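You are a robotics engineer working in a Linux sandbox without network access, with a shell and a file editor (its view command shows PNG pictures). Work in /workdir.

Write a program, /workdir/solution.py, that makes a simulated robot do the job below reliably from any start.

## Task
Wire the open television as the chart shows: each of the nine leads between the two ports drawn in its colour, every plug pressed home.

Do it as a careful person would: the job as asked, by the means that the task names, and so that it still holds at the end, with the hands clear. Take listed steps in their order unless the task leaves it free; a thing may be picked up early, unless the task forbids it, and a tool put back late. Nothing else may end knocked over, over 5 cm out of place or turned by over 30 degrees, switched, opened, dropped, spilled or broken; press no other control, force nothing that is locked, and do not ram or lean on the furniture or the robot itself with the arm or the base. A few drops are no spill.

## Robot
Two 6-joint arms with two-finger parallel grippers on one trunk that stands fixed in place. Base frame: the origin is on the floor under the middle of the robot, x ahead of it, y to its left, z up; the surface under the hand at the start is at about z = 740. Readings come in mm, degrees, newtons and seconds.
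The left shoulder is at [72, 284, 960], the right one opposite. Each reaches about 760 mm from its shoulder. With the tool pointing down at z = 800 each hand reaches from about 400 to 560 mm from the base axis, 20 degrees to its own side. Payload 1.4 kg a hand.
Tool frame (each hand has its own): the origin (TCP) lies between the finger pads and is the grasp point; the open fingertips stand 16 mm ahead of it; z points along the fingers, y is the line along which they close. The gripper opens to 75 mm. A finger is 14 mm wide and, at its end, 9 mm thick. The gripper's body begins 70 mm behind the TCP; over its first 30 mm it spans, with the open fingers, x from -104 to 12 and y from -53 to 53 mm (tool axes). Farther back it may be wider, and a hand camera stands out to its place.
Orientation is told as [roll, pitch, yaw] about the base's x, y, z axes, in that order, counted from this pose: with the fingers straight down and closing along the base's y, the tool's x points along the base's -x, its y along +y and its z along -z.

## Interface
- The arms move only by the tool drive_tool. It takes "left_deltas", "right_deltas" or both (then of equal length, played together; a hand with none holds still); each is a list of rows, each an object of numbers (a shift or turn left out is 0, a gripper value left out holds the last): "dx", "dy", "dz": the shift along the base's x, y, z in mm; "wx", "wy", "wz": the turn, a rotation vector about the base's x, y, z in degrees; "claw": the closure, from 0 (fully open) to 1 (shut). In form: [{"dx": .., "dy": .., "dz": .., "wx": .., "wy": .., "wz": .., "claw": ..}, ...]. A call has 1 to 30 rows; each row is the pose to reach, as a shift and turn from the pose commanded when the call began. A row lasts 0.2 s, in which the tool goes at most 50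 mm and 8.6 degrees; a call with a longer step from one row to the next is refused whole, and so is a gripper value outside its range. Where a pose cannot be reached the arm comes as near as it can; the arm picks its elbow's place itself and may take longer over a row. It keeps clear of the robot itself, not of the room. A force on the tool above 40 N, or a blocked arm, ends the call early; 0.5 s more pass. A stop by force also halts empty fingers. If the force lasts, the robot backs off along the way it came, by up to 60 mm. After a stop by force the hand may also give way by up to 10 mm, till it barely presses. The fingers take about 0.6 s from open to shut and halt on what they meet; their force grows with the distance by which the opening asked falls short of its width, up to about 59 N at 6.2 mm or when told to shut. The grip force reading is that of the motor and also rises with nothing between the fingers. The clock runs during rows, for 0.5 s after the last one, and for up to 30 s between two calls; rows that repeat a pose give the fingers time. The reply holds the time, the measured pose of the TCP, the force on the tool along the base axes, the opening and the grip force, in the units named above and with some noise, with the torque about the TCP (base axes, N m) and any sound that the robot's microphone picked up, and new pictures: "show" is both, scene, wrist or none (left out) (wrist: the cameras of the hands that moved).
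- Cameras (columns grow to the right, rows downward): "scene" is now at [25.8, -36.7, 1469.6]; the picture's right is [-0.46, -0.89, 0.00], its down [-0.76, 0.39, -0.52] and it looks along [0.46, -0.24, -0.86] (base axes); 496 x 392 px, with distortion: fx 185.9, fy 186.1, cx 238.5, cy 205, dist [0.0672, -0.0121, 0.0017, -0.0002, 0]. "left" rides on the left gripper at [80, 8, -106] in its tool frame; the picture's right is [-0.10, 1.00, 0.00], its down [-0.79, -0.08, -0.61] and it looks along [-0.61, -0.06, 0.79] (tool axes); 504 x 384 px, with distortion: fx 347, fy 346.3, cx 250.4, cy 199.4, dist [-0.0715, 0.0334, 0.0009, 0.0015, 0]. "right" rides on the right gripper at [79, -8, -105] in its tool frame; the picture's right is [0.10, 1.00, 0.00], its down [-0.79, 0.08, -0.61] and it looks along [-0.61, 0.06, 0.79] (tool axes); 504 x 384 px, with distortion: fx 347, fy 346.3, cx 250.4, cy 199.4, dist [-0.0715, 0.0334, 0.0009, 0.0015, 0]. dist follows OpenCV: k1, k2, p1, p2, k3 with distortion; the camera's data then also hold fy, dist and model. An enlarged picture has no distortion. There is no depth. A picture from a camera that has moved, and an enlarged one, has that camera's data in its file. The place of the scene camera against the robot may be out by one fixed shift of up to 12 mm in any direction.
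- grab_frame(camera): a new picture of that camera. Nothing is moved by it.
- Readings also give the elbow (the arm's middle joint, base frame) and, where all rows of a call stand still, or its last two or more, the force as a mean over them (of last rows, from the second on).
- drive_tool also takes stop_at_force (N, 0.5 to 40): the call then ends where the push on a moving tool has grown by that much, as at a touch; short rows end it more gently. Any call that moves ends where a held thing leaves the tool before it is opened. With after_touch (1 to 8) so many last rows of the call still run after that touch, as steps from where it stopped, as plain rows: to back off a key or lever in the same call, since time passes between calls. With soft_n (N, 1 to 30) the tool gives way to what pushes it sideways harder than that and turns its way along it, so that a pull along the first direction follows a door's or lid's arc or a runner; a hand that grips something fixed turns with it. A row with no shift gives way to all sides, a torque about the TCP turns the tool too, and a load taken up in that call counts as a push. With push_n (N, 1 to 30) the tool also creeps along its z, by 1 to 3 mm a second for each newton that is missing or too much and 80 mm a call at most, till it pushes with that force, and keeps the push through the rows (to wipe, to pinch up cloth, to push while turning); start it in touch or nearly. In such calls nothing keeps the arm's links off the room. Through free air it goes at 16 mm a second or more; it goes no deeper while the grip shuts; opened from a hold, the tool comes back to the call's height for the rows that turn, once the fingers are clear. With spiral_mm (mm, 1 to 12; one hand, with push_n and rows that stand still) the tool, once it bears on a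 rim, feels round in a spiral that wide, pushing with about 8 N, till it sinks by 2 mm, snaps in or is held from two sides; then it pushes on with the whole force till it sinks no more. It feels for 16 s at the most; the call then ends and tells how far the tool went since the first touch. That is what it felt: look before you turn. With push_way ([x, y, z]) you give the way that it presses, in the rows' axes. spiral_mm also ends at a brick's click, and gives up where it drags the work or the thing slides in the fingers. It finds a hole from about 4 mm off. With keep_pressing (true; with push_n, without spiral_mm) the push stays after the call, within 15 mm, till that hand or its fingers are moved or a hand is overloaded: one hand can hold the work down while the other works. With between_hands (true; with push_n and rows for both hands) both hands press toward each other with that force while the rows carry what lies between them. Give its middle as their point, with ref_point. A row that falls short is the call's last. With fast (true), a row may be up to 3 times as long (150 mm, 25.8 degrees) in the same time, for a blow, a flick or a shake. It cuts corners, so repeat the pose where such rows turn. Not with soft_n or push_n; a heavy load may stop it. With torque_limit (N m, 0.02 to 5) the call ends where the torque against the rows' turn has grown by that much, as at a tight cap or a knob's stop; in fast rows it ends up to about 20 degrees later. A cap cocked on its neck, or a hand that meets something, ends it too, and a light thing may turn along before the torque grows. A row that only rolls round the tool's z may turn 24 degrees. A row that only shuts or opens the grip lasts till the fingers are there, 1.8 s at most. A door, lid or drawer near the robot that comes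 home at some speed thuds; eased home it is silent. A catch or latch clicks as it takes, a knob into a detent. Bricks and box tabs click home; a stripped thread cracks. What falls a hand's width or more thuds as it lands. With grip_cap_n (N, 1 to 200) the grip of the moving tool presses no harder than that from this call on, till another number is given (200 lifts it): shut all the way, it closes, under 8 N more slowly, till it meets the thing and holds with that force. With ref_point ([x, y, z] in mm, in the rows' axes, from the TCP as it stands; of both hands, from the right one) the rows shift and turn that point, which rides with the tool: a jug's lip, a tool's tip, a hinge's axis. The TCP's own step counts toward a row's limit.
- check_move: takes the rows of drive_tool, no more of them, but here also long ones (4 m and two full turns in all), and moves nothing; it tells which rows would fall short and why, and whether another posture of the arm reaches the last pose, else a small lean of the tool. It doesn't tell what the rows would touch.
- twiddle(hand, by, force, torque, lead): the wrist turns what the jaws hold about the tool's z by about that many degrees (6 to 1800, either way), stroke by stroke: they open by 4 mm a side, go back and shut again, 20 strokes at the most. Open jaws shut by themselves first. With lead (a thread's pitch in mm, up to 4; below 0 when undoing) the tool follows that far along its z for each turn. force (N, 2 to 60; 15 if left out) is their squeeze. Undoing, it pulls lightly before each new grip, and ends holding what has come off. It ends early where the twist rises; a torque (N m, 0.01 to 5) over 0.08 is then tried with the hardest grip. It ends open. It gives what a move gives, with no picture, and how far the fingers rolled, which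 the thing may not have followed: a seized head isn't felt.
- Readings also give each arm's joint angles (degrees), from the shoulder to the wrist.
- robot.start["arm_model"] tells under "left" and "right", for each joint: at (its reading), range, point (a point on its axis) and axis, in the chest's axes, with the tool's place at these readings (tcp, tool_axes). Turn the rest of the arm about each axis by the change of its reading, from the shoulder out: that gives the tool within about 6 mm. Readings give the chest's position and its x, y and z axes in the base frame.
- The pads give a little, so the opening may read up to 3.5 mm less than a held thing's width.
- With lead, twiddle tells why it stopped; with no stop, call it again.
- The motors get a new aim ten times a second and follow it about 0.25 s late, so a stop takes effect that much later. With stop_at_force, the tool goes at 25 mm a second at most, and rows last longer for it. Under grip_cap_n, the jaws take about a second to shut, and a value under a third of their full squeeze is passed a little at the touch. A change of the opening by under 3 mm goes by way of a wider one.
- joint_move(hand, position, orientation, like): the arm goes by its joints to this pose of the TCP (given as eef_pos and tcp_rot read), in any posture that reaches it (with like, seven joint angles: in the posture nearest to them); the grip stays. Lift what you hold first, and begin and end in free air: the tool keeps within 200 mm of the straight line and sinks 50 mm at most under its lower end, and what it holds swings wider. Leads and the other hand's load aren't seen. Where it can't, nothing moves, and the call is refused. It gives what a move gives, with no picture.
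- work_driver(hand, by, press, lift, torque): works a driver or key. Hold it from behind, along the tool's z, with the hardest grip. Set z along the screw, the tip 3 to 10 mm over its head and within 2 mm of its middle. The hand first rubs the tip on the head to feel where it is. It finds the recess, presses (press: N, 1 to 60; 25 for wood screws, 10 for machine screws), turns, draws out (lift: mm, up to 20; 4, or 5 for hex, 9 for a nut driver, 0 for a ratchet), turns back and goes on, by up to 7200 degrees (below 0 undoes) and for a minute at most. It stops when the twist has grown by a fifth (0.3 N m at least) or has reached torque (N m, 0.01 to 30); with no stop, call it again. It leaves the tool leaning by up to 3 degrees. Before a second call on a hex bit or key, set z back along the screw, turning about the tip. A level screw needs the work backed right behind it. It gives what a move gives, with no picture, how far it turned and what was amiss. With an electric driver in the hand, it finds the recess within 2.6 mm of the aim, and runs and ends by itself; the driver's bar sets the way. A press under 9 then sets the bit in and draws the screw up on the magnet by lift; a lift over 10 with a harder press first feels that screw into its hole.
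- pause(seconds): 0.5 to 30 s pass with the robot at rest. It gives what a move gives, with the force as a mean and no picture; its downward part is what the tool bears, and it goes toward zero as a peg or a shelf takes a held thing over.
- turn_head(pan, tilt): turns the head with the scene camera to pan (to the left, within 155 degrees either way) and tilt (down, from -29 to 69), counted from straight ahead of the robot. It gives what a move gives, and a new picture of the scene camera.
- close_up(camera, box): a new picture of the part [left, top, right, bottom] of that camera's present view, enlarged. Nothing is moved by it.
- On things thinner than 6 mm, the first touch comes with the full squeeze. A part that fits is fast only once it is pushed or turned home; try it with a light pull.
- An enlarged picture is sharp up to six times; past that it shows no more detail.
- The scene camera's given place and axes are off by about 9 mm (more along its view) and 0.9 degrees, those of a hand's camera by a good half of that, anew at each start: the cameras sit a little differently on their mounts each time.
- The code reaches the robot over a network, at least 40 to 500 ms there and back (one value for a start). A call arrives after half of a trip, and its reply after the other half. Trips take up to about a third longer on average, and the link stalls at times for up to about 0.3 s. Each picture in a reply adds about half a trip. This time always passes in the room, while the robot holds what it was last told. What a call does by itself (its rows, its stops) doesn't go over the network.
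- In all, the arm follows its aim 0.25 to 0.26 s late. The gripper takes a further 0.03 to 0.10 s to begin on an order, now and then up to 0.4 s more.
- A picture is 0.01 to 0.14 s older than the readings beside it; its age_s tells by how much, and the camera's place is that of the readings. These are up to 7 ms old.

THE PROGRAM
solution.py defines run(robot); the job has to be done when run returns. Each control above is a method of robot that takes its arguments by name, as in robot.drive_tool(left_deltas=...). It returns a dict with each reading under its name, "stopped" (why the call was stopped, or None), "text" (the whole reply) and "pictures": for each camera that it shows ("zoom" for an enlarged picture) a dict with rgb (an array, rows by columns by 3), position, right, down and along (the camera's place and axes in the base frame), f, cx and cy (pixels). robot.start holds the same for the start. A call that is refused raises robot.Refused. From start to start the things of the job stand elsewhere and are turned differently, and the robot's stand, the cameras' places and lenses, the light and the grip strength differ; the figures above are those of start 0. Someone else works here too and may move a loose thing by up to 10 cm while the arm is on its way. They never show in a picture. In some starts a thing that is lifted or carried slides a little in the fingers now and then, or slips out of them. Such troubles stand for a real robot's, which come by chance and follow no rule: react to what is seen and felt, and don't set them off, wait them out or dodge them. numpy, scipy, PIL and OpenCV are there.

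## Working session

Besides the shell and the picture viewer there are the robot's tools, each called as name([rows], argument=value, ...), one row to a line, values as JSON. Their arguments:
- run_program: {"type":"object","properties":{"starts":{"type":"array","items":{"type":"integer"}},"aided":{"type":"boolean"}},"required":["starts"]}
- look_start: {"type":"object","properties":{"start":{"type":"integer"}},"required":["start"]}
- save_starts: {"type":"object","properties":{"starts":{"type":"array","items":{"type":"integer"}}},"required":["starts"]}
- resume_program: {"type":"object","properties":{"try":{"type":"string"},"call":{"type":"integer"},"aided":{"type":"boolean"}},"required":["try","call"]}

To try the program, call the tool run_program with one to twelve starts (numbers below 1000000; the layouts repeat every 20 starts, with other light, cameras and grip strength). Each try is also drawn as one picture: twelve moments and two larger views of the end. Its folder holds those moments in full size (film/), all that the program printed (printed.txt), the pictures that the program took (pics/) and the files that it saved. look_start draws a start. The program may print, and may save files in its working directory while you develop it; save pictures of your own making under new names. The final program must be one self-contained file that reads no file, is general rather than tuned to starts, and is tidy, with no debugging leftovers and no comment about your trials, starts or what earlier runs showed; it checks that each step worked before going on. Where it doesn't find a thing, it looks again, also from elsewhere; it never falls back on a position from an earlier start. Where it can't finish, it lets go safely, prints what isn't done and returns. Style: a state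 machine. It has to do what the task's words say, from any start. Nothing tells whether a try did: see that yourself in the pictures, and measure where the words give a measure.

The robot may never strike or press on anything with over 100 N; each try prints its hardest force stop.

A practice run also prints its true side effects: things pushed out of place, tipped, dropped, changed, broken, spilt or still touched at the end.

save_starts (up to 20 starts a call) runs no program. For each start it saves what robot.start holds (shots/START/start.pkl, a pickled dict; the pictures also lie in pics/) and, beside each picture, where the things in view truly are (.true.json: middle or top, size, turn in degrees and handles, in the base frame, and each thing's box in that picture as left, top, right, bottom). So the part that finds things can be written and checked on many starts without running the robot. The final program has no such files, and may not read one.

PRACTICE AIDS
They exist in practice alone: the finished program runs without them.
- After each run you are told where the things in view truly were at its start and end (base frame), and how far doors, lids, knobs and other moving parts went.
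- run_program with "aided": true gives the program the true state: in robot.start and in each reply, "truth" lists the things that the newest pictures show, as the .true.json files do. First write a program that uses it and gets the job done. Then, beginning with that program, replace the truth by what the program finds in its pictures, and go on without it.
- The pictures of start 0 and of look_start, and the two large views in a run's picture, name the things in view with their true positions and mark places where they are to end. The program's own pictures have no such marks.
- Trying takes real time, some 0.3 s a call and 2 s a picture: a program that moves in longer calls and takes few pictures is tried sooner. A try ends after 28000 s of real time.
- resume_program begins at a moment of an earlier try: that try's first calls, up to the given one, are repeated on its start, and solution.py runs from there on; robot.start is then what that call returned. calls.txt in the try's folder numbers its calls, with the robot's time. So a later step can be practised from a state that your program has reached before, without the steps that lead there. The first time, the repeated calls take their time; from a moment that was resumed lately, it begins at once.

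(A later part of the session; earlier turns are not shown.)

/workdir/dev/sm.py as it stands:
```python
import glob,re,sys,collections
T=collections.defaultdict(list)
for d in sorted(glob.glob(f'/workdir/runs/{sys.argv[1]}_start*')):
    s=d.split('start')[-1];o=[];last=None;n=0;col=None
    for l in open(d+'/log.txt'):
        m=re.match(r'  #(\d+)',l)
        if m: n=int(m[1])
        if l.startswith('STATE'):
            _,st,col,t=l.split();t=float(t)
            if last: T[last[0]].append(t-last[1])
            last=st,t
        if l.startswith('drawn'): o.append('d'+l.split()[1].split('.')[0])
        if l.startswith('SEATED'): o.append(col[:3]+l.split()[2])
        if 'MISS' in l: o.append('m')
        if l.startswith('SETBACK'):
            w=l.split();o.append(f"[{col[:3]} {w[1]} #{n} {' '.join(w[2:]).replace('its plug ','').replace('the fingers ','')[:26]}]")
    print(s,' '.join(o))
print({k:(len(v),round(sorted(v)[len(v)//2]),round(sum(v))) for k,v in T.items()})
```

```bash
cd /workdir/dev; python sm.py 063 | cut -c1-900 | grep -E "^(204|211|212|213|219|218|\{)"; ls /workdir/; ls /workdir/tries 2>/dev/null | tail -3; cat seg.sh
```

```text
204 d0 d29 d46 pin14 pin17 bro3 bro7 whi10 m whi9 blu13 blu16 red2 red6 pur12 pur15 yel1 m m yel5 ora8 ora11 [gre pick #995 missed its tongue] [gre insert #1067 forced] [gre retake #1082 missed its plug] [gre take #1108 isn't where it should be] [gre take #1142 missed its plug] [gre take #1166 isn't where it should be] [gre take #1199 isn't where it should be] [gre take #1228 isn't where it should be] [gre take #1265 missed its plug]
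211 d0 d31 d43 m pin14 pin17 m bro3 bro7 m whi10 whi9 blu13 blu16 red2 red6 m pur12 pur15 m yel1 yel5 ora8 ora11 [ora insert #1035 drive_tool was refused (ro] [gre insert #1107 forced] [gre retake #1123 missed its plug] [gre take #1155 isn't where it should be] [gre take #1182 isn't where it should be] [gre take #1213 isn't where it should be] [gre take #1240 isn't where it should be] [gre take #1267 isn't where it should be] [gre take #1294 isn't where it should be] [gre take #1325 isn't where it should be] [gre take #1352 isn't where it should be] [gre take #1378 isn't where it should be] [gre take #1412 isn't where it should be]
212 d0 d28 d44 pin14 pin17 bro3 m m m m m m [bro insert #342 didn't go in] m m m m bro7 whi10 [whi hand_over #554 isn't where it should be] m whi9 blu13 blu16 red2 m red6 pur12 pur15 yel1 yel5 ora8 ora11 [gre insert #1252 forced]
213 d0 d27 d46 pin14 m pin17 bro3 bro7 m whi10 m whi9 blu13 m blu16 red2 red6 pur12 pur15 yel1 [yel hand_over #829 missed its plug] yel5 ora8 ora11 [gre insert #1048 forced] m m m m m m [gre insert #1168 didn't go in] [gre retake #1181 missed its plug] m m m m m m [gre insert #1339 didn't go in] [gre retake #1348 is out of reach] [gre take #1373 isn't where it should be] [gre take #1400 isn't where it should be] [gre take #1427 isn't where it should be]
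218 d0 d29 d54 m pin14 pin17 bro3 bro7 m whi10 whi9 m blu13 blu16 red2 red6 [pur pick #646 a move was stopped (stoppe] m pur12 pur15 m yel1 m yel5 m ora8 ora11 [gre insert #1080 forced] m gre0 gre4
219 d0 d27 d40 pin14 pin17 bro3 bro7 m whi10 m m whi9 m blu13 blu16 red2 red6 m pur12 pur15 m yel1 m m yel5 [ora take #958 isn't where it should be] m m m ora8 ora11 [ora out #1088 yellow 5 0.59] [yel take #1146 doesn't stand upright] [yel take #1156 isn't where it should be]
{'survey': (12, 11, 127), 'check_reach': (12, 0, 0), 'draw_tray': (36, 48, 1258), 'choose': (118, 6, 812), 'find': (109, 2, 275), 'pick': (109, 38, 4121), 'stand': (130, 21, 2704), 'take': (130, 34, 4298), 'carry': (117, 10, 1192), 'insert': (220, 32, 8165), 'hand_over': (106, 32, 3364), 'carry_on': (104, 12, 1293), 'recover': (45, 4, 158), 'retake': (13, 26, 328), 'resume': (29, 9, 216), 'give_up': (2, 13, 13), 'give': (2, 56, 107), 'unplug': (1, 36, 36)}
dev
pics
runs
shots
solution.py
start0
#!/bin/bash
# seg.sh run start from to [all]
awk -v a=$3 -v b=$4 '/^  #/{n=substr($1,2)+0} n>=a&&n<=b' ../runs/$1_start$2/log.txt | { [ -n "$5" ] && cat || grep -v "^  #"; } | sed 's/true None//; s/\[ */[/g; s/ *\]/]/g;s/moved None //' | tr -s ' ' | cut -c1-${W:-140}; echo
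```

```bash
cd /workdir/dev; cat p6_work.py
```

```text
# ---------------------------------------------------------------- handling plugs
# The right hand holds a plug by its tongue, across the fingers; the left holds it by its body, along them.

PAD = np.array([0.0, 0.0, 12.5])  # where between the fingers a plug is held
GRIP_POINT = np.array([0.0, 0.0, -18.0])  # where on a plug the left hand holds it
BY_TONGUE = pose([1, 0, 7], ry(-97))
REAR = np.array([0.0, 0.0, -PLUG_LENGTH])
TIP_CORNERS = lattice([-7.3, 7.3], [0], [FINGERTIP])
SPOTS = np.array([(70, -72, CHASSIS[4]), (70, -28, BOARD_Z)])  # where a plug is stood on its tip, with a stop close behind it
LIFT = [(205, 60), (175, 120), (120, 185), (70, 235), (60, 275)]  # distance and height of the cable's held end
ARCH = [(53, 197, 15), (75, 182, 15), (112, 150, 18), (138, 95, 30)]  # the same, and the cable's rise there
TAUT = (155, 60)  # distance and height of the held end while the other one is plugged in
RIGHTING = 0.85  # by so many degrees a standing plug turns for each mm that its cable's held end moves
SET_IN = 18.0  # so much farther off that end has to be once the cable has kept a bend
HANGS_ASIDE = 7.0  # so far the cable's twist carries a hanging plug toward the robot
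APPROACH = [(50, 24, 15), (22, 5, 10), (8, 3, 0), (0, 3, 0)]  # at what distance a plug is looked for, how wide and how deep
AIMS = [(0, 0), (0, 0), (1.3, 0), (-1.3, 0), (0, 0.9), (0, -0.9)]  # how far beside a slot's middle each try aims
ON_RIM = -0.9  # the height at which a tip reads that is lightly pressed on a socket's rim
PRESS = 14.0
GENTLE = 20.0  # the force with which the fingers first close on a plug's body
LIKED_ANGLE = 18
LEAST_LEAN = 17  # so far the left hand should lean away from the right one when it takes a standing plug
CARRY_HEIGHT = 90.0
FAR_SIDE = 310.0  # the hands keep on this side of the chart
DRAG_SAG = 14.0  # so far below the tray the fingers aim to slide it


def held_at(angle, grip=PAD):
    """A plug's pose in the left hand. At an angle of 0 it points along the fingers; above 0, toward the camera's side."""
    return pose(grip, ry(angle)) @ pose(-GRIP_POINT)


def angle_of(held):
    return np.degrees(np.arctan2(held[0, 2], held[2, 2]))


def upright(held, socket, height, lean=0):
    """The tool's pose that holds the plug straight down, but for a lean, with its tip so high over a socket."""
    return pose(mouth(socket) + height * UP, ry(lean) @ DOWN) @ inv(held)


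def tilt_of(plug):
    """By how much a standing plug is turned about the set's x axis."""
    return np.degrees(np.arctan2(plug[1, 2], -plug[2, 2]))


def round_plug(plug, reach):
    return apply(plug, lattice([0], [-reach - 13, reach + 13], [-PLUG_LENGTH - reach, reach]))


def ray_to(pic, plug):
    """The direction in which the picture's camera sees a plug, in the plug's axes."""
    return unit(BODY - apply(inv(plug), pic.eye))


def land(arm, goal, point, tolerance):
    """Lowers the tool to a pose, anew if the joints' friction has led a point of it aside by more than the tolerance."""
    for again in (True, True, False):
        arm.shake_to(goal, 4)
        miss = (apply(arm.tool(), point) - apply(goal, point)) * [1, 1, 0]
        log("   land", apply(arm.tool(), point) - apply(goal, point))
        if not again or (abs(miss[:2]) < tolerance).all():
            return
        arm.aim = pose(0.4 * miss @ arm.rig.base[:3, :3]) @ arm.aim
        arm.move(lifted(goal, 4))


def tongue_grasp(arm, plug):
    """The tool's pose for taking a lying plug by its tongue, with the fingertips on the floor."""
    def leant(lean):
        T = plug_pose(apply(plug, [0, 0, 0.3]), heading(plug[:3, 2]), lean) @ pose(-PAD)
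        return lifted(T, plug[2, 3] - PLUG_THICKNESS / 2 - apply(T, TIP_CORNERS)[:, 2].min())

    return max(map(leant, range(0, -30, -5)), key=lambda T: min(arm.room(T), arm.room(lifted(T, 50)), 2))


def pick_up(arm, lead, plug):
    """Takes a lying plug by its tongue. Gives the pose in which it lay."""
    grasp = tongue_grasp(arm, plug)
    arm.move(arm.eased(lifted(grasp, 130)), lifted(grasp, 55), opening=60)
    for reach, levels, swing, height in ((36, (-8, 0, 8), 18, 18), (6, (0,), 6, 9), (3, (0,), 6, None)):
        pic = arm.look(round_plug(plug, reach))
        shifts = lattice(span(reach, 1.5), span(reach, 1.5), levels)
        plug, share = fit_plug([pic], lead, turned(plug, BODY, rolls=span(swing, 6)), shifts, leeway((10, 10, 10), (3, 3, 3)))
        dbg_keep(arm, pic, "lying", lead, plug, share)
        if share < 0.4:
            raise Setback("its plug isn't where it was seen")
        plug = plug_pose(plug[:3, 3], heading(plug[:3, 2]), -90)
        grasp = tongue_grasp(arm, plug)
        if height:
            arm.settle(lifted(grasp, height), 1.2, 2, opening=lead.width + 5)
    land(arm, lifted(grasp, -2), PAD, 1.0)
    if abs(arm.grip(0) - (lead.width - 4.2)) > 1.5:
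        raise Setback("the fingers missed its tongue")
    held = inv(arm.tool()) @ plug
    log("picked", held[:3, 3], angle_of(held))
    arm.held = pose([held[0, 3], 0, 12.0], ry(angle_of(held)))
    return plug


def trailing(arm, other, yaw, distance, height, rise=0, swing=0):
    """The tool's pose that holds its plug this far and high from a point, with the cable rising toward that point."""
    return plug_pose(other + rz(yaw) @ [distance, 0, height], yaw + swing, rise - 90) @ pose(-REAR) @ inv(arm.held)


def way_up(arm, plug, other):
    """The tool's poses that lift a lead by a plug without dragging it, till its plug at the other point hangs free."""
    length = apply(plug, REAR) - other
    way = [trailing(arm, other, heading(length), min(distance, norm(length)), height) for distance, height in LIFT]
    return [arm.eased(T) for T in (lifted(arm.tool(), 20), *way)]


def spot_for(lead):
    """Where a lead's plug is stood: a white one doesn't show well on the bare chassis."""
    return SPOTS[int(lead.colour == "white")]


def over_spot(arm, spot, distance, height, rise):
    return max((trailing(arm, spot, yaw, distance, height, rise) for yaw in range(-90, -40, 5)), key=lambda T: min(arm.room(T), 2))


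def wait_still(arm):
    """Waits till a hanging lead has stopped swinging."""
    pic = arm.look()
    for _ in range(25):
        arm.rig.call("pause", seconds=0.5)
        before, pic = pic, arm.look()
        moved = (abs(pic.rgb.astype(int) - before.rgb).max(-1) > 40).sum()
        log("   moved", moved)
        if moved < 120:
            return


def stand_plug(arm, lead):
    """Lowers the hanging plug onto its spot and bends the cable aside in an arch, so that it stands on its tip."""
    spot = spot_for(lead) + [HANGS_ASIDE, 0, 0]
    arm.move(arm.eased(over_spot(arm, spot, 53, 260, 15)), pace=20)
    wait_still(arm)
    arm.sight_set()
    measure_held(arm, lead, [view_held(arm)], 2, span(40, 8), 1.0)
    arm.settle(over_spot(arm, spot, 53, 220, 15), 2, 2, 8)
    wait_still(arm)
    arm.move(*[over_spot(arm, spot, *step) for step in ARCH], pace=10)


def fit_standing(holder, pic, lead, plug, reach, depth):
    """Fits a plug that stands on its tip, within a reach of the pose given. Its depth follows from the floor.

    The camera tells its tilt only roughly, so that is kept near the one that goes with the span of the cable's arch.
    """
    def on_floor(T):
        ray = T[:3, 3] - pic.eye
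        return pose(ray * (spot_for(lead)[2] + 0.3 - T[2, 3]) / ray[2]) @ T

    def arched(T, play):
        due = 0.46 * norm((apply(holder.plug(), REAR) - apply(T, BODY))[:2]) - 76 - lead.curl
        excess = tilt_of(T) - np.clip(tilt_of(T), due - play, due + play)
        return on_floor(nudge(np.array([0, 0, 0, -excess, 0, 0]), apply(T, BODY)) @ T)

    if reach > 10:
        guesses, tilt = turned(arched(plug, 0), np.zeros(3), span(10, 10), span(10, 10), span(30, 15)), 4
    else:
        guesses, tilt = turned(plug, np.zeros(3), twists=span(12, 12)), 0
    spread = leeway((6, 6, 6), (4, max(tilt, 1.5), 6), ray_to(pic, plug), 1.0)
    found, share = fit_plug([pic], lead, guesses, level_shifts(reach), spread, (4, tilt, 6))
    return arched(on_floor(found), 7), share


def fit_between(arm, holder, *sought):
    """Fits a standing plug that an arm's fingers keep from turning aside."""
    found, share = fit_standing(holder, *sought)
    return arm.tool() @ centred(inv(arm.tool()) @ found), share


def level_shifts(reach):
    return lattice(span(reach, reach / 13), span(reach, reach / 13), [0])


def fit_fixed(pic, lead, plug, reach, depth):
    """Fits a plug that is held turned in a known way, within a reach and a depth of the pose given.

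    A fit far to the side has to be clearly better than the best one nearby.
    """
    ray = ray_to(pic, plug)
    guesses = [plug @ pose(distance * ray) for distance in span(depth, 5)]
    spread = leeway((6, 6, 6), (0.5, 0.5, 0.5), ray, 3 if depth else 1, 4)
    fits = [fit_plug([pic], lead, guesses, level_shifts(r) @ pic.T[:3, :3].T, spread, shaded=True) for r in sorted({min(reach, 10), reach})]
    return fits[-1] if fits[-1][1] > fits[0][1] + 0.1 else fits[0]


def close_in(arm, lead, plug, hold, stages, fit, play=22):
    """Goes through stages of the approach that ends with a plug at the pose `hold` in the tool. Gives its pose as seen.

    One near look that doesn't agree with those before is passed over.
    """
    doubted = False
    for distance, reach, depth in stages:
        goal = backed(plug @ inv(hold), distance)
        if arm.room(goal) < -5:
            raise Setback("its plug is out of reach")
        arm.settle(goal, 1.5 if distance else 1.0, 2, 20 if distance else 5, opening=lead.width + play)
        pic = arm.look(round_plug(plug, reach))
        found, share = fit(pic, lead, plug, reach, depth)
        dbg_keep(arm, pic, "close", lead, found, share, plug)
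        if share > 0.4 if reach > 10 else share > 0.35 and norm(apply(found, BODY) - apply(plug, BODY)) < 2 * reach + depth:
            plug = found
        elif reach > 10 or doubted:
            raise Setback("its plug isn't where it should be")
        else:
            doubted = True
    return plug


def right_plug(left, right, lead, plug, angle, fit):
    """Looks at the standing plug and rights it by its cable, till the left hand can take it at an angle. Gives its pose."""
    most = angle - LEAST_LEAN
    for again in (True, True, False):
        plug = close_in(left, lead, plug, held_at(angle), APPROACH[:1], fit)
        wrong = tilt_of(plug) - np.clip(tilt_of(plug), min(most, -20), most)
        log("   wrong", wrong)
        if abs(wrong) > (45 if again else 20) or abs(plug[0, 2]) > 0.35 or not -30 < plug[0, 3] - spot_for(lead)[0] < 20:
            raise Setback("its plug doesn't stand upright")
        step_over(left, backed(plug @ inv(held_at(angle)), APPROACH[0][0]))
        if not again or abs(wrong) < 10:
            return plug
        pull = np.clip(-wrong / RIGHTING, -25, 25)
        right.move(pose(pull * unit((right.plug() - plug)[:3, 3] * [1, 1, 0])) @ right.tool(), pace=8)
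        plug = nudge(np.array([0, 0, 0, RIGHTING * pull, 0, 0]), plug[:3, 3]) @ plug


def step_over(arm, goal):
    """Where a pose lies so far to the side that a finger would sweep the cable along, goes there in an arc."""
    if abs((inv(goal) @ arm.tool())[1, 3]) > 7:
        arm.move(backed(arm.tool(), 25), backed(goal, 25), goal, pace=15)


def take_body(arm, lead, plug, angle, stages, fit, play=22):
    plug = close_in(arm, lead, plug, held_at(angle), stages, fit, play)
    held = inv(arm.tool()) @ plug
    arm.grip(0, GENTLE)
    if abs(arm.grip(0) - (lead.width - 1.4)) > 1.2:
        raise Setback("the fingers missed its plug")
    arm.held = held_at(angle_of(held), apply(held, GRIP_POINT) * [1, 0, 1])


def take_tongue(arm, lead, plug):
    """Takes a plug from the other hand. Where the camera has misjudged its distance, the fingers shut on its body or on air."""
    plug = close_in(arm, lead, plug, BY_TONGUE, [(60, 36, 15), *APPROACH[1:]], fit_fixed)
    for _ in range(4):
        held = inv(arm.tool()) @ plug
        excess = arm.grip(0) - (lead.width - 4.2)
        log("   tongue", excess)
        if abs(excess) < 1.2:
            arm.held = centred(held)
            return
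        arm.grip(lead.width + 22)
        plug = arm.tool() @ pose((4.5 if excess > 0 else -6) * unit((held - arm.mount)[:3, 3])) @ inv(arm.tool()) @ plug
        arm.settle(plug @ inv(BY_TONGUE), 1.0, 2, 5)
    raise Setback("the fingers missed its tongue")


def centred(held):
    """A held plug's pose without what the fingers don't allow: a shift along their y, and turns about their x and z."""
    return pose(held[:3, 3] * [1, 0, 1], ry(angle_of(held)))


def view_held(arm):
    """An enlarged picture of the held plug, in the tool frame."""
    pic = arm.look(round_plug(arm.plug(), 8))
    pic.T = arm.mount
    return pic


def measure_held(arm, lead, pics, slide, angles, depth, play=3.0, least=0.35):
    """Fits the held plug to pictures in the tool frame; it may have slid and turned by so much. Gives how well it fits."""
    ray, guess = ray_to(pics[0], arm.held), centred(arm.held)
    across = guess[:3, :3] @ unit(np.cross(ray, [0, 1, 0]))
    shifts = np.array([a * across + [0, b, 0] for a in span(slide, 0.25) for b in span(1.0, 0.5)])
    guesses, spread = turned(guess, apply(inv(guess), PAD), tilts=angles), leeway((2, 0.6, 2), (0.7, play, 0.7), ray, depth)
    held, share = fit_plug(pics, lead, guesses, shifts, spread, shaded=arm.name == "left")
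    dbg_keep(arm, pics[-1], "held", lead, held, share, arm.held)
    if share > least:
        arm.held = held
    return share


def check_hold(arm, lead, pics, enough=0.55):
    """Measures the held plug anew: near where it was and, unless that fits well enough, farther off if it fits clearly better."""
    share = measure_held(arm, lead, pics, 3, span(4, 4), 0.7)
    if share < enough:
        measure_held(arm, lead, pics, 7, span(35, 5), 1.0, least=max(share + 0.15, 0.75))


def sight_line(arm):
    """The direction in which the hand's camera sees the held plug's tip, in the plug's axes."""
    return -unit(apply(inv(arm.held), arm.mount[:3, 3]))


def sight_mouth(arm, lead, socket):
    """Corrects the readings and the held plug's pose by an enlarged picture of the plug over its slot."""
    pic = arm.look(np.vstack([mouth(socket) + lattice([-7, 7], [-13, 13], [0]), round_plug(arm.plug(), 3)]))
    in_hand = copy.deepcopy(pic)
    in_hand.T = arm.mount
    measure_held(arm, lead, [in_hand], 2.5, [0], 0.0, 0.3)
    for part in plug_parts(lead.width):
        pic.hide(apply(arm.plug(), part), 5)
    edges, ray = slot_edges(SOCKETS[[socket]], 0.5), unit(mouth(socket) - pic.eye)
    shifts = lattice(span(5, 0.25), span(5, 0.25), [0]) @ pic.T[:3, :3].T
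    shifts -= np.outer(shifts @ ray, ray)
    start = pose(shifts[score_shifts(pic, np.eye(4), edges, shifts, 6, 1.0).argmax()])
    T, share = fit_edges([pic], edges, start, leeway((3, 3, 3), (0, 0, 0), ray), (8, 5, 4), mouth(socket), floor=0.1)
    dbg_keep(arm, pic, "slot", lead, T, share, arm.plug(), socket)
    if share > 0.45:
        arm.correct(inv(T))
    return share > 0.45


def room_at(arm, held, socket, lean=0):
    """How well an arm that holds a plug like this can work at a socket."""
    seated = upright(held, socket, -TONGUE, lean)
    return min(map(arm.room, [upright(held, socket, 18, lean), seated, arm.pressing(seated, held[:3, 3], PRESS)]))


def reaches(arm, socket):
    return any(room_at(arm, held_at(angle), socket, lean) > 0 for angle, lean in lattice(range(-15, 46, 10), span(10, 10)))


def best_lean(arm, socket):
    """The least lean of the held plug that lets the arm work at a socket."""
    if room_at(arm, arm.held, socket) >= 0:
        return 0
    return max(range(-12, 13), key=lambda lean: min(room_at(arm, arm.held, socket, lean), 0) - abs(lean) / 5)


def at_port(arm, socket, height):
    return upright(arm.held, socket, height, best_lean(arm, socket))


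def best_angle(arm, socket, liked):
    """The angle to hold a plug at for a socket, with some play to both sides."""
    def worth(angle):
        return min(3, *(room_at(arm, held_at(angle + play), socket) for play in (-5, 5))) - abs(angle - liked) / 15

    return max(range(-15, 46, 3), key=worth)


def press(arm, forces, resting):
    """Presses the held plug straight down from the pose in which it rests."""
    arm.move(*[arm.pressing(lifted(resting, -min(force / 2, TONGUE)), arm.held[:3, 3], force) for force in forces])
    log("   press", forces[-1], arm.plug()[2, 3], arm.rig.sounds["snap"])


def hover(arm, lead, socket, lean):
    """Holds the plug as low over its slot as leaves that in view, and corrects the readings there."""
    ray = sight_line(arm) @ ry(lean)
    height = np.clip(4.5 * ray[2] / abs(ray[0]), 4.5, 11)
    arm.settle(upright(arm.held, socket, height, lean), 0.8, 2)
    if not sight_mouth(arm, lead, socket):
        arm.settle(upright(arm.held, socket, height + 5, lean), 2, 1)
        arm.sight_set(near=True)
        sight_mouth(arm, lead, socket)
        arm.settle(upright(arm.held, socket, height, lean), 0.8, 2)


def plug_in(arm, lead, socket):
    """Brings the held plug from over a socket home into it, which a snap tells.

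    The camera judges the plug's distance only roughly. Where a light touch finds its tip at the wrong height,
    the plug is farther or nearer than it seemed, and so beside the slot.
    """
    sounds, misses = arm.rig.sounds, 0
    for tries in range(len(AIMS)):
        snaps, lean = sounds["snap"], best_lean(arm, socket)
        log("   lean", lean, room_at(arm, arm.held, socket, lean))
        if room_at(arm, arm.held, socket, lean) < -4 or angle_of(arm.held) < -24:
            break
        hover(arm, lead, socket, lean)
        land(arm, pose([*AIMS[misses], 0]) @ upright(arm.held, socket, -0.8, lean), arm.held[:3, 3], (0.9, 0.6))
        resting = arm.corrected(arm.aim)
        press(arm, [1, 2, 3, 3], resting)
        touched = arm.plug()[2, 3]
        if -3.6 < touched < 0.3:
            press(arm, [5, 7, 9, 11, PRESS, PRESS, PRESS], resting)
            if sounds["snap"] == snaps and arm.plug()[2, 3] < touched - 3.5:
                press(arm, [17, 20, 20, 20], resting)
            if sounds["snap"] == snaps:
                press(arm, [8, 3, 2], resting)
        if sounds["snap"] > snaps:
            return
        log("   MISS touched", touched, "now", arm.plug()[:3, 3] - mouth(socket))
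        dbg_look(arm, "miss", lead, socket)
        ray, low, views = sight_line(arm), arm.tool(), []
        arm.held = arm.held @ pose(np.clip((touched - ON_RIM) / ray[2], -9, 6) * ray)
        misses += abs(touched - ON_RIM) < 1.2
        for height in (11, 24):
            arm.move(lifted(low, height), pace=10)
            views.append(view_held(arm))
        check_hold(arm, lead, views, 0.8 if tries else 0.55)
    raise Setback("its plug didn't go in")


def withdraw(arm, rise, distance=25, opening=17):
    """Opens the fingers by so much, draws them back where there is room for it, and lifts them."""
    arm.held = None
    arm.grip(min(arm.get("grip_width") + opening, OPENING))
    clear = max(backed(arm.tool(), distance), lifted(arm.tool(), 25), key=lambda T: min(arm.room(T), -2))
    try:
        arm.move(clear, arm.eased(lifted(clear, rise)), pace=20)
    except Setback:
        arm.aim = arm.read()
        arm.follow([lifted(arm.aim, height) for height in (10, 20)])


def let_go(arm):
    """Takes the load off a seated plug and lets go of it."""
    arm.held = None
    arm.wiggle([blend(arm.corrected(arm.aim), lifted(arm.tool(), -1), k) for k in (0.4, 0.7, 1, 1, 1)])
    withdraw(arm, 100)


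def beside(left, right, T, bearing):
    """The right tool's pose that keeps the cable taut from the left one's plug at the pose T.

    bearing: the heading from that plug, the cable's rise at the right hand, and its swing to the side.
    """
    return trailing(right, apply(T @ left.held, REAR) * [1, 1, 0], bearing[0], *TAUT, *bearing[1:])


def best_bearing(left, right, T, liked):
    """The bearing near the liked one at which the right hand has room beside the left one at the pose T."""
    choices = lattice(range(-115, -30, 15), range(0, 41, 10), range(-30, 31, 15))
    costs, best = abs(choices - liked) @ [0.03, 0.06, 0.04], (-np.inf, None)
    for cost, bearing in sorted(zip(costs, choices), key=lambda item: item[0]):
        if 4 - cost < best[0]:
            break
        tool = beside(left, right, T, bearing)
        room = min(4, right.room(tool), (apart(left.as_read(T), right.as_read(tool)) - 45) / 3, (FAR_SIDE - apply(tool, PALM)[:, 0].max()) / 5)
        if room - cost > best[0]:
            best = room - cost, bearing
    log("bearing", best[1], best[0])
    return best[1]


def ways_to(left, right, socket):
    """Both tools' poses that carry a lead over the others, till the left hand's plug is over a socket."""
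    start = lifted(left.tool(), CARRY_HEIGHT - left.plug()[2, 3])
    way = [left.eased(blend(start, at_port(left, socket, CARRY_HEIGHT), k)) for k in np.linspace(0, 1, 4)]
    first = np.array([heading(right.plug()[:3, 2]), 20, 0])
    last = best_bearing(left, right, at_port(left, socket, 0), np.array([-70, 20, 0]))
    bearings = [best_bearing(left, right, T, liked) for T, liked in zip(way, np.linspace(first, last, 4))] + [last]
    way.append(left.eased(at_port(left, socket, 25)))
    return {left: way, right: [beside(left, right, T, bearing) for T, bearing in zip(way, bearings)]}


def meeting(left, right, anchor, holds, attempt):
    """The pose at which the hands pass a plug, within a cable's reach of a point; another one at each attempt.

    holds: the plug's pose in the left and in the right hand.
    """
    liked = np.array([-60 + 15 * (0, -1, 1)[attempt % 3], -25, 0, 0, 100 + 20 * (attempt % 2), 95])
    choices = lattice(range(-90, 0, 15), range(-55, -10, 10), range(-30, 31, 15), range(-45, 46, 15), [100, 120, 140], [95, 120])
    choices = choices[norm(choices[:, 4:]) < 172]
    costs, best = abs(choices - liked) @ [0.025, 0.05, 0.1, 0.06, 0.03, 0.03], (-np.inf, None)
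    for cost, (yaw, tilt, roll, twist, distance, height) in sorted(zip(costs, choices), key=lambda item: item[0]):
        if 7 - cost < best[0]:
            break
        plug = pose(anchor + rz(yaw) @ [distance, 0, height], rz(yaw) @ rx(roll) @ ry(tilt) @ rz(twist) @ DOWN)
        tools = [plug @ inv(hold) for hold in holds]
        room = min(7, right.room(tools[1]), (min(map(lowest, tools)) - 5) / 3)
        if room - cost > best[0]:
            room = min(room, left.room(tools[0]), left.room(backed(tools[0], 50)), right.room(backed(tools[1], 50)) + 3)
            if room - cost > best[0]:
                best = room - cost, plug
                dbg_note((yaw, tilt, roll, twist, distance, height, room))
    log("meeting", dbg_note())
    return best[1]


def cable_offset(arm, lead, place):
    """How far to the left of a place, and along its x axis, the hand's camera sees a lead's cable lie."""
    across = span(60, 1)
    profile = Map(arm.look(), level_grid(place, span(30, 1), across)).like(lead.colour).mean(0)
    log("cable", across[profile.argmax()], profile.max())
    if profile.max() < 0.25:
        raise Setback("the hand doesn't see the leads on the tray")
    return across[profile.argmax()]


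def drag(arm, place, distance):
    """Sets the shut fingers down on the tray at a place and slides it along that place's x axis."""
    arm.settle(place @ pose((FINGERTIP + 15) * UP, DOWN), 2, 1, opening=0)
    for _ in range(6):
        sag = (arm.read() - arm.aim)[2, 3]
        if abs(sag - DRAG_SAG) < 1.5:
            break
        arm.shake_to(lifted(arm.corrected(arm.aim), sag - DRAG_SAG - (8 if sag < 2.5 else 0)), 5)
    way = np.sign(distance) * place[:3, 0]
    goal = arm.tool()[:3, 3] + (abs(distance) + 4) * way
    for step in range(10):
        missing = (goal - arm.tool()[:3, 3]) @ way
        log("   drag", missing, (arm.read() - arm.aim)[:3, 3], arm.get("force"))
        if missing < 2 or norm((arm.read() - arm.aim)[:3, 3]) > 80:
            break
        arm.move(pose((np.clip(missing, 7, 20) if step else 35) * way) @ arm.corrected(arm.aim), pace=5)
    arm.move(pose(arm.tool()[:3, 3] - DRAG_SAG * UP, place[:3, :3] @ DOWN), pace=8)
    arm.move(lifted(arm.tool(), 15), arm.eased(lifted(arm.tool(), 130)), pace=20)
```

```bash
cd /workdir/dev; W=170 ./seg.sh 063 219 1030 1200 | head -150
```

```text
 held 1031 a 10.37 grip [-0.1 0.2 18.] moved [0.7 0. -0.1] sh 0.7 tilt 2.58 
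 held 1031 a 22.49 grip [-0.5 0.1 16.9] moved [3.5 -0.1 -1.5] sh 0.74 tilt 14.66 
 lean 0 29.28
 held 1033 a 10.39 grip [-0.1 0.1 17.9] moved [0. 0. -0.] sh 0.67 tilt 0.51 
 slot 1033 [-1.7 0.2 -1.3] sh 0.43
sight left 0 [-1. -0.9 0.8 0. -0.1 0.1] 0.79
 held 1036 a 10.41 grip [-0.1 0.2 17.9] moved [0. -0. -0.] sh 0.7 tilt 0.18 
 slot 1036 [0.2 0.2 0.1] sh 0.72
 land [1. -0.8 1.]
 land [0.4 -1.3 1.]
 land [0.6 -0.8 0.9]
 press 3 -0.97 14
 press 14.0 -7.56 15
SEATED orange 8
STATE hand_over orange 2316.3
 held 1048 a -89.53 grip [19. 0.1 14.7] moved [0.1 0.1 0.1] sh 0.93 tilt 69.92 
meeting [-90. -25. 0. 0. 120. 95. 7.]
sight right 20 [-4.5 -2.1 6. 4.8 -1.4 1.5] 0.83
 held 1053 a -94.31 grip [18.8 0.1 15.4] moved [-0.8 0. 0.1] sh 0.69 tilt 31.16 
 close 1055 [105.1 -160.5 77.7] tilt 30.8 hd -91.72 moved [-1.3 4.9 12.6 -0.4 0.3 0.3] sh 0.74 
 close 1057 [104.8 -160.3 76.9] tilt 30.73 hd -91.5 moved [0.6 -0.2 0.6 -0.1 0.1 0.] sh 0.78 
 close 1059 [105.4 -161. 76.6] tilt 30.46 hd -91.35 moved [-0.5 0.5 0.6 -0.1 0.3 0.] sh 0.79 
 close 1062 [104.8 -161.5 76.5] tilt 30.42 hd -91.34 moved [-0.3 -0.6 0.3 -0. 0. 0.1] sh 0.72 
STATE carry_on orange 2353.1
STATE insert orange 2366.7
sight left 20 [-1.4 0.4 -3.2 -0. 0.5 0.] 0.78
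sight left 0 [0.1 0.2 0.1 -0. 0.1 0.] 0.77
 held 1074 a 23.19 grip [-0.5 0.1 11.4] moved [0.1 -0.1 0.2] sh 0.85 tilt 2.08 true 4
 lean 0 32.75
 held 1077 a 23.11 grip [-0.5 0.1 11.4] moved [-0. 0.1 -0.] sh 0.93 tilt 0.35 true 4
 slot 1077 [0.4 0.9 0.4] sh 0.65
 land [1. -1.7 -0.3]
 land [-0. 0.9 0.5]
 land [0.6 0.1 -0.]
 press 3 -2.32 15
 press 14.0 -10.03 16
SEATED orange 11
STATE choose orange 2406.2
set 0 [247. 49.8 781.1 -0.6 -0.5 2.7] 0.68
stands 1090 {'snap': 16, 'pop': 1} pin14*=1.00 pin17*=1.00 bro3*=0.99 bro7*=0.96 whi10*=0.97 whi9*=1.00 blu13*=1.00 blu16*=1.00 red2*=1.00 red6*=1.00 pur12*=1.00 pur15*=1
SETBACK out yellow 5 0.59
STATE unplug yellow 2413.7
sight left 20 [0.9 2.4 2.6 0.3 -0.8 -0.1] 0.7
sight left 0 [1.5 -3. 0.1 0.1 0.3 -0.1] 0.73
 close 1097 [-3.1 77.3 -6.5] tilt 3.31 hd 83.83 moved [-0.9 -2.7 -1. -3.3 -0.2 3.8] sh 0.42 true 11
 close 1099 [-1.6 79. -5.7] tilt 6.3 hd 80.05 moved [-1.4 1.8 -0.7 -3. -0.5 3.1] sh 0.52 true 11
 close 1102 [-1.6 79.5 -5.6] tilt 6.43 hd 80.4 moved [0.1 0.5 -0.1 -0.1 0. 0.1] sh 0.5 true 12
STATE give yellow 2449.3
 held 1107 a 13.67 grip [0.8 -0. 12.9] moved [1.5 -0. 0.9] sh 0.87 tilt 10.51 true 10
 hang give 1110 R [369.5 -135.8 1177.7] L [367.8 -36.9 1134.3] [([356.0, -53.0, 1149.0], -168.0, 53), ([355.0, -77.0, 1036.0], -179.0, 40)]
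 close 1113 [122.3 -108.7 346.3] tilt 55.28 hd -60.04 moved [-2.2 -1.2 -17.7 -2.7 0. -0.5] sh 0.83 true 53
 close 1115 [127. -106.3 338.7] tilt 53.75 hd -63.37 moved [7.9 1.4 4.6 3.1 -0. 0.9] sh 0.63 true 53
 close 1117 [126.8 -106. 339.3] tilt 54.55 hd -61.98 moved [-0.3 0.1 -0.7 -1.4 -0.1 -0.5] sh 0.68 true 53
 close 1119 [127.5 -107. 340.] tilt 54.33 hd -62.77 moved [-1. 0.7 0.6 0.7 -0.1 0.2] sh 0.67 true 53
 tongue -6.8
 tongue -0.3
STATE resume yellow 2500.8
STATE stand yellow 2507.3
 moved 374
 moved 7
sight right 20 [2.9 7.3 -8. -2.9 0.6 2.6] 0.87
 held 1135 a -97.74 grip [20.1 -0.2 9.3] moved [0.1 0. -0.9] sh 0.73 tilt 74.92 true 72
 moved 1
 truth standing [([316.0, -182.0, 856.0], -174.0, 59), ([312.0, -171.0, 751.0], 152.0, 62)]
STATE take yellow 2528.8
angle 15
sight left 20 [3.3 3.2 -6.6 -0.6 1.4 0.1] 0.82
sight left 0 [-4. -4.7 6.5 -1.2 -2.4 -0.5] 0.57
 close 1147 [96.3 -75.9 -17.7] tilt 19.08 hd -121.78 moved [-9.8 26.3 1.4 9.8 -6.5 2.2] sh 0.42 true 59
 wrong 0.0
SETBACK take its plug doesn't stand upright
STATE recover yellow 2545.2
STATE resume yellow 2552.1
STATE take yellow 2552.1
angle 18
sight left 20 [2.8 5.3 -6.7 1.2 2.7 0.5] 0.81
sight left 0 [-3.1 -5. 5.3 -1.2 -2.6 -0.5] 0.53
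sight left 20 [-3.4 -2.9 -0. 0.5 -0.7 -0.1] 0.7
 close 1157 [96.6 -72. -17.7] tilt 6.82 hd -141.04 moved [-5.9 26.6 0.7 5.9 5.1 12.4] sh 0.39 true 59
SETBACK take its plug isn't where it should be
STATE recover yellow 2569.0
STATE resume yellow 2576.0
STATE stand yellow 2584.3
 moved 6668
 moved 4
sight right 20 [1. -1.4 0.6 -0.1 -0.6 -0.2] 0.88
 held 1170 a -103.7 grip [19.2 0. 11.8] moved [0.6 0.2 0.5] sh 0.59 tilt 81.14 true 72
 moved 0
 truth standing [([317.0, -184.0, 857.0], -175.0, 52), ([314.0, -171.0, 751.0], 150.0, 62)]
STATE take yellow 2605.2
angle 12
```

```bash
cd /workdir/dev; W=200 ./seg.sh 063 211 1025 1045 all | head -60; echo ------; W=200 ./seg.sh 063 218 636 650 all | head -60
```

```text
 #1026 l t=1851 n=11 [145.6 -83. 40.7 -0. -36.1 -0.] F [0.8 -1.7 0.7] w 12.5 
sight left 0 [-0.2 0.3 0.6 -0.1 -0. 0.] 0.77
 held 1028 a 33.98 grip [0.6 0.1 12.6] moved [-0.8 0. 0.9] sh 0.64 tilt 2.18 
 lean 0 21.79
 #1029 l t=1854 n=11 [146.5 -82.9 34.7 -0.2 -34.2 0.2] F [1.3 -1.1 -0.7] w 12.5 
 #1030 l t=1857 n=11 [146. -82.6 36.2 -0.1 -34.2 0.] F [-2. 2.4 0.3] w 12.5 
 held 1031 a 33.93 grip [0.6 0.1 12.6] moved [0. 0. -0.] sh 0.69 tilt 0.28 
 slot 1031 [0. 0.5 0.] sh 0.65
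 #1032 l t=1861 n=13 [145.2 -82.5 26.6 -0.2 -34.2 0.2] F [-0.8 1.8 0.7] w 12.5 
 land [-0.2 -0.5 -1.4]
 #1033 l t=1862 n=4 [145.2 -82. 25.5 -0.1 -34. 0.] F [1.8 -2.1 4.2] w 12.4 
 press 3 -3.31 15
 #1034 l t=1864 n=7 [143.4 -80.9 20.4 0.2 -33.5 -0.4] F [-2.9 4.7 14.1] w 12.4 
 press 14.0 -8.46 15
 #1035 l t=1866 n=4 [142.7 -81.3 12.1 0.3 -32.9 -0.7] F [0.4 -1.1 18.4] w 12.4 heard: snap
 press 20 -16.83 16
SEATED orange 11
SETBACK insert drive_tool was refused (row 1 steps farther than a row can; nothing moved)
STATE recover orange 1865.8
 #1038 l t=1867 n=1 [135.6 -76.4 -0.8 1.6 -31. -1.2] F [-0.1 0.6 18.3] w 29.6 
 #1039 l t=1870 n=14 [123.2 -76.4 132.3 -1.4 -33.5 -0.1] F [-1.5 2.5 -1.6] w 29.6 
STATE give_up orange 1870.5
STATE choose orange 1870.5
 #1040 l t=1877 n=30 [-157.1 642.8 207.5 4.9 1.7 -2.3] F [0.1 -3.6 -2.7] w 29.6 
 #1041 l t=1878 n=2 [-199.9 636.6 207.6 3.2 0.9 -2.2] F [0.7 3.2 2.1] w 29.6 
set 0 [285.4 -39.5 779.9 -0. 0.2 0.2] 0.75
stands 1043 {'snap': 16} pin14*=0.98 pin17*=0.99 bro3*=1.00 bro7*=0.99 whi10*=0.97 whi9*=0.98 blu13*=1.00 blu16*=1.00 red2*=1.00 red6*=1.00 pur12*=1.00 pur15*=1.00 yel1*=0.97 yel5*=0.95 ora8*=0.99 ora
STATE find green 1879.2
set 0 [285.4 -39.5 779.8 -0. 0.1 0.2] 0.75
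found green 2.18 [array([1.2, -86. , -271.5, -39.5, 180.]), array([1.3, 158.8, -296.8, -39.5, -10.])]
STATE pick green 1881.7

------
 #636 r t=1349 n=11 [133.3 -420.7 -10.3 0.1 0. -8.3] F [-0.6 0.1 -0.5] w 19.8 
 lying 637 [132.2 -418. -38.8] tilt 90.17 hd -7.7 sh 0.81 
 #638 r t=1352 n=11 [133. -417.3 -18.1 -0. -0. -7.7] F [-0.3 -0.3 0.2] w 19.8 
 lying 639 [132.3 -417.6 -38.7] tilt 90.52 hd -7.78 sh 0.82 
 #640 r t=1356 n=13 [135.3 -417.7 -22.6 -0.1 -0.6 -7.9] F [-0.6 0.5 3.9] w 19.8 
 land [2.8 -0.1 6.6]
 #641 r t=1358 n=1 [135.3 -417.8 -22.1 -0.1 -0.6 -8.] F [2.1 -0.1 1.5] w 19.8 
 #642 r t=1361 n=12 [135.4 -417.8 -22.6 -0.1 -0.8 -8.1] F [1.5 0.1 3.3] w 19.8 
 land [3. -0.2 6.6]
 #643 r t=1362 n=1 [135.3 -417.7 -22.1 -0.1 -0.8 -8.] F [2.1 0.2 1.6] w 19.8 
 #644 r t=1365 n=12 [135. -417.8 -22.5 -0.2 -0.9 -8.] F [-1.3 0.4 3.7] w 19.2 
 land [2.6 -0.3 6.7]
 #645 r t=1366 n=1 [134.8 -418.9 -22.6 -0.5 -0.8 -8.] F [-1.8 -0.1 2.5] w 9.4 
picked [2.9 1.1 16.1] -89.17
 #646 r t=1369 n=16 [73. -410.6 106.4 -0.4 -0.9 -9.2] F [-0.7 0.8 -0.8] w 0.0 stopped in row 10 (right hand): the held thing left the tool; the commanded pose is now the measured one
SETBACK pick a move was stopped (stopped in row 10 (right hand): the held thing left the tool; the commanded pose is now the measured one)
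STATE recover purple 1369.1
 #648 r t=1371 n=1 [73.4 -410.5 105.6 -0.4 -0.8 -9.2] F [-2.3 0.2 0.1] w 16.9 
 #649 r t=1373 n=9 [75.9 -410. 246.6 -1.7 -10.2 -9.1] F [0. 0.3 -1.2] w 16.9 
STATE choose purple 1373.4
 #650 r t=1376 n=10 [-195.6 -645.5 220.5 -4.1 2.6 -6.] F [-0.4 2. -1.4] w 16.9 
set 0 [249.4 48.5 799.1 0.8 0.3 4.8] 0.67
stands 652 {'snap': 10} pin14*=1.00 pin17*=1.00 bro3*=1.00 bro7*=0.99 whi10*=0.97 whi9*=1.00 blu13*=1.00 blu16*=1.00 red2*=0.99 red6*=0.98 pur12=0.00 pur15=0.00 yel1=0.00 yel5=0.00 ora8=0.00 ora11=0.1
STATE find purple 1377.6
set -20 [245.8 47.9 798.4 0.6 0.1 4.8] 0.7
found purple 1.62 [array([1.2, 129. , -376.5, -39.5, 0.]), array([0. , -121.4, -376.5, -39.5, -180.])]
STATE pick purple 1380.7
```

```bash
cd /workdir/dev; cat p5_arm.py
```

```text
# ---------------------------------------------------------------- moving and looking

DEAD_BAND = np.array([0.25, -0.45, 0.45, -0.35, 0.32, 0.32])  # how far friction holds each joint off its aim
STIFFNESS = np.array([1.4, 1.4, 1.4, 0.175, 0.175, 0.175])  # of the joints, in N m a degree
FELL_SHORT = re.compile(r"(\w+) hand out of reach.*?row (\d+).*?short by ([\d.]+) mm and ([\d.]+) deg")
PARKED = {"left": [100, 580, 1000], "right": [100, -600, 1000]}
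BALL = unit(lattice(*[[-1, 0, 1]] * 3))
SHAKE = np.array([2.6, -2.3, 2.0, -1.7, 1.4, -1.1, 0.8, -0.5, 0.2, 0])


class Setback(Exception):
    """A step that didn't work."""


def box_round(pic, points, most=6.0):
    """The part of a picture, in its proportions, that holds these points."""
    uv = pic.project(points)
    low, high = uv.min(0), uv.max(0)
    half = pic.size / 2 * np.clip(((high - low) / pic.size).max(), 1 / most, 1)
    centre = np.clip((low + high) / 2, half, pic.size - half)
    return np.r_[centre - half, centre + half]


class Rig:
    """The robot, its latest readings, and the pose of its base in the set's frame."""

    def __init__(self, robot):
        self.robot, self.reply, self.base = robot, robot.start, np.eye(4)
        self.camera = Picture(self.reply["pictures"]["scene"])
        self.left, self.right = Arm(self, "left"), Arm(self, "right")
        self.sounds = Counter()

    def call(self, control, **arguments):
        try:
            reply = getattr(self.robot, control)(**arguments)
        except self.robot.Refused as refusal:
            raise Setback(f"{control} was refused ({refusal})") from refusal
        if "clock" in reply:
            self.reply = reply
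        for sounds in re.findall(r"heard:(.*)", reply["text"]):
            self.sounds.update(re.findall(r"\w+", sounds))
        return reply

    def picture(self, camera, box=None):
        """A new picture, enlarged if a box is given, with its camera as the robot reads it."""
        if box is None:
            return Picture(self.call("grab_frame", camera=camera)["pictures"][camera])
        return Picture(self.call("close_up", camera=camera, box=[int(round(v)) for v in box])["pictures"]["zoom"])

    def turn_head(self, pan, tilt):
        self.camera = Picture(self.call("turn_head", pan=pan, tilt=tilt)["pictures"]["scene"])

    def look(self, points=None):
        """A picture of the head's camera in the set's frame, enlarged round the points if any are given."""
        pic = self.picture("scene", None if points is None else box_round(self.camera, apply(inv(self.base), points)))
        pic.T = self.base @ pic.T
        return pic

    def hide_arms(self, pic):
        for arm in (self.left, self.right):
            for *centre, radius in limbs(arm.name, arm.read()):
                pic.hide(apply(self.base, centre + radius * BALL))

    def tracks(self, goals, pace):
        """For each arm the rows that lead through its poses, in step with the other's and so many mm long at most."""
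        tracks = {arm: [arm.aim] for arm in goals}
        for poses in zip(*goals.values()):
            legs = [arm.between(tracks[arm][-1], arm.as_read(T)) for arm, T in zip(goals, poses)]
            steps = [inv(leg(k)) @ leg(k + 0.1) for leg in legs for k in np.arange(10) / 10]
            count = int(10 * max(max(norm(T[:3, 3]) / pace, norm(turn_of(T[:3, :3])) / 7.5) for T in steps)) + 1
            for arm, leg in zip(goals, legs):
                tracks[arm] += [leg(k / count) for k in range(1, count + 1)]
        return {arm: track[1:] for arm, track in tracks.items()}

    def follow(self, tracks, opening=None, **options):
        """Commands one row for each pose, given as the arm reads it."""
        for first in range(0, max(map(len, tracks.values())), 30):
            batches = {arm: track[first:first + 30] for arm, track in tracks.items()}
            rows = {f"{arm.name}_deltas": arm.rows(batch, opening) for arm, batch in batches.items()}
            reply = self.call("drive_tool", **rows, **options)
            short = FELL_SHORT.search(reply["text"])
            for arm, batch in batches.items():
                before, arm.aim = [arm.aim, *batch][:int(short[2]) + 1 if short else None][-2:]
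                if reply["stopped"]:
                    arm.aim = arm.read()
                elif short and short[1] == arm.name and "would meet" in reply["text"]:
                    arm.aim = blend(arm.aim, before, min(float(short[3]) / (norm((arm.aim - before)[:3, 3]) + 0.1), 1))
                elif short and short[1] == arm.name and (float(short[3]) > 5 or float(short[4]) > 3):
                    arm.aim = arm.read()
                log("  drive", arm, len(batch), None, reply)
            if reply["stopped"]:
                raise Setback(f"a move was stopped ({reply['stopped']})")
            if short and any(norm((arm.aim - track[-1])[:3, 3]) > 25 for arm, track in tracks.items()):
                raise Setback("a pose was out of reach")
            if short:
                return

    def move(self, goals, pace=40.0):
        self.follow(self.tracks(goals, pace))


class Arm:
    """One arm. Its poses are in the set's frame: the readings, corrected by what its camera saw last."""

    def __init__(self, rig, name):
        self.rig, self.name = rig, name
        self.shift, self.tilt = np.zeros(3), np.eye(3)
        self.aim = self.read()
        self.held = None  # the pose of the plug between the fingers, in the tool frame
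        self.camera = Picture(rig.reply["pictures"][name])
        self.told_mount = inv(self.read()) @ self.camera.T
        self.mount, self.mount_share = find_mount(self.camera, self.read(), self.get("grip_width"))

    def get(self, reading):
        return np.array(self.rig.reply[f"{self.name}_{reading}"], float)

    def read(self):
        return pose(self.get("eef_pos"), Rotation.from_euler("xyz", self.get("tcp_rot"), degrees=True).as_matrix() @ DOWN)

    def corrected(self, read):
        return self.rig.base @ pose(read[:3, 3] + self.shift, self.tilt @ read[:3, :3])

    def as_read(self, T):
        T = inv(self.rig.base) @ T
        return pose(T[:3, 3] - self.shift, self.tilt.T @ T[:3, :3])

    def tool(self):
        return self.corrected(self.read())

    def plug(self):
        return self.tool() @ self.held

    def holds(self):
        return self.held is not None and self.get("grip_width") > 5

    def look(self, points=None):
        """A picture of the hand's camera, enlarged round the points if any are given, with the hand masked."""
        self.camera.T = self.tool() @ self.mount
        pic = self.rig.picture(self.name, None if points is None else box_round(self.camera, points))
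        tool = self.corrected(pic.T @ inv(self.told_mount))
        pic.T = tool @ self.mount
        for side in (-1, 1):
            pic.hide(apply(tool, finger(side, self.get("grip_width"))), int(pic.f[0] / 170))
        pic.hide(apply(tool, PALM))
        return pic

    def correct(self, motion):
        """Takes it that the tool's true pose is this motion of the one believed so far."""
        true, read = inv(self.rig.base) @ motion @ self.tool(), self.read()
        self.shift, self.tilt = true[:3, 3] - read[:3, 3], true[:3, :3] @ read[:3, :3].T

    def sight_set(self, near=False):
        """Corrects the readings by a picture of the set; `near` if they were so corrected close by. Tells whether it fitted."""
        pic = self.look()
        if self.held is not None:
            pic.hide(apply(self.plug(), plug_parts(18)[0]), 2)
        as_read, spread = self.tool() @ inv(self.rig.base @ self.read()), leeway((20, 20, 15), (4, 4, 5))
        guesses = [(np.eye(4), 0)] * near + [(np.eye(4), 20)]
        guesses += [(lifted(T, height), 90) for height in (0, 22, -22) for T in (np.eye(4), as_read)]
        best, most = None, 0.55
        for guess, reach in guesses:
            T, share = locate_set(pic, guess, reach, spread)
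            if reach > 20:
                T, share = locate_set(pic, T, 0, spread)
            log("sight", self.name, reach, show(inv(self.tool()) @ inv(T) @ self.tool()), round(share, 2))
            if share > most:
                best, most = T, share
                if share > 0.7 or norm((inv(T) @ self.tool() - self.tool())[:3, 3]) < (15 if near else 25):
                    break
        if best is not None:
            self.correct(inv(best))
        return best is not None

    def room(self, T):
        """How well the arm reaches a pose: below zero it is too near a joint's end or the robot's own body."""
        T = self.as_read(T)
        return min(joint_margin(self.name, T) - 4, (clearance(self.name, T) - 10) / 2)

    def eased(self, T):
        """The pose, leant away from the arm's foot or toward it as little as it takes to be within reach."""
        out = unit((T[:3, 3] - apply(self.rig.base, [60, 300 * SIDES[self.name], 0])) * [1, 1, 0])
        leant = [pose(T[:3, 3], turn(a * np.cross(out, UP)) @ T[:3, :3]) for a in sorted(range(-30, 61, 5), key=abs)]
        return max(leant, key=lambda T: min(self.room(T), 3))

    def pressing(self, T, point, force):
        """The aim with which a point of the tool, resting at the pose T, presses straight down with a force."""
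        q = joints_for(self.name, self.as_read(T))
        if q is None:
            return lifted(T, -2 * force)
        drops = [apply(self.corrected(pose_at(self.name, q + d)), point)[2] - apply(T, point)[2] for d in 0.01 * np.eye(6)]
        return self.corrected(pose_at(self.name, q - np.degrees(drops) * force / 10 / STIFFNESS))

    def rows(self, track, opening):
        steps = [np.r_[T[:3, 3] - self.aim[:3, 3], turn_of(T[:3, :3] @ self.aim[:3, :3].T)] for T in track]
        rows = [dict(zip(("dx", "dy", "dz", "wx", "wy", "wz"), map(float, step))) for step in steps]
        if opening is not None:
            rows[0]["claw"] = 1 - float(opening) / OPENING
        return rows

    def follow(self, track, opening=None):
        self.rig.follow({self: track}, opening)

    def between(self, start, goal):
        """The way from one pose as read to another with all joints turning evenly, as a function of 0 to 1."""
        a, b = joints_for(self.name, start), joints_for(self.name, goal)
        if a is None or b is None:
            return lambda k: blend(start, goal, k)
        b = np.clip(b, JOINT_LOW + 1, JOINT_HIGH - 1)
        return lambda k: pose_at(self.name, (1 - k) * a + k * b)

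    def track(self, goals, pace):
        return self.rig.tracks({self: goals}, pace)[self]

    def move(self, *goals, pace=40.0, opening=None):
        self.follow(self.track(goals, pace), opening)

    def shaken(self, read, strength):
        q = joints_for(self.name, read)
        return read if q is None else pose_at(self.name, q + strength * DEAD_BAND)

    def shake_to(self, goal, pace=20.0, opening=None):
        """Goes to a pose and works the joints' friction off by a dying shake."""
        track = self.track([goal], pace)
        self.follow(track + [self.shaken(track[-1], s) for s in SHAKE], opening)

    def settle(self, goal, tolerance=1.0, tries=3, pace=20.0, opening=None):
        """Goes to a pose in free air, and learns by how much the arm hangs off its aim there."""
        for _ in range(tries):
            self.shake_to(goal, pace, opening)
            miss = self.read()[:3, 3] - self.aim[:3, 3]
            self.aim = pose(miss * (1 if norm(miss) > 2.5 else 0.5)) @ self.aim
            spin = turn_of(self.read()[:3, :3] @ self.aim[:3, :3].T)
            self.aim[:3, :3] = turn(spin * (1 if norm(spin) > 1 else 0.5)) @ self.aim[:3, :3]
            if norm(miss) < tolerance:
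                break

    def wiggle(self, poses):
        """Goes slowly through the poses, shaking the joints so that their friction doesn't lead the tool astray."""
        track = [self.as_read(T) for T in poses]
        self.follow([self.shaken(T, (-1) ** k) for k, T in enumerate(track)] + track[-1:])

    def grip(self, opening, force=200):
        self.rig.follow({self: [self.aim]}, opening, grip_cap_n=force)
        return float(self.get("grip_width"))

    def parked(self):
        return norm(self.get("eef_pos") - PARKED[self.name]) < 50

    def park(self):
        """Goes to the side, where the arm is in the way neither of the other nor of the head's camera."""
        if not self.parked():
            self.aim = self.read()
            try:
                self.move(self.corrected(pose(PARKED[self.name], DOWN)))
            except Setback:
                self.rig.call("joint_move", hand=self.name, position=PARKED[self.name], orientation=[0, 0, 0])
                self.aim = self.read()
```

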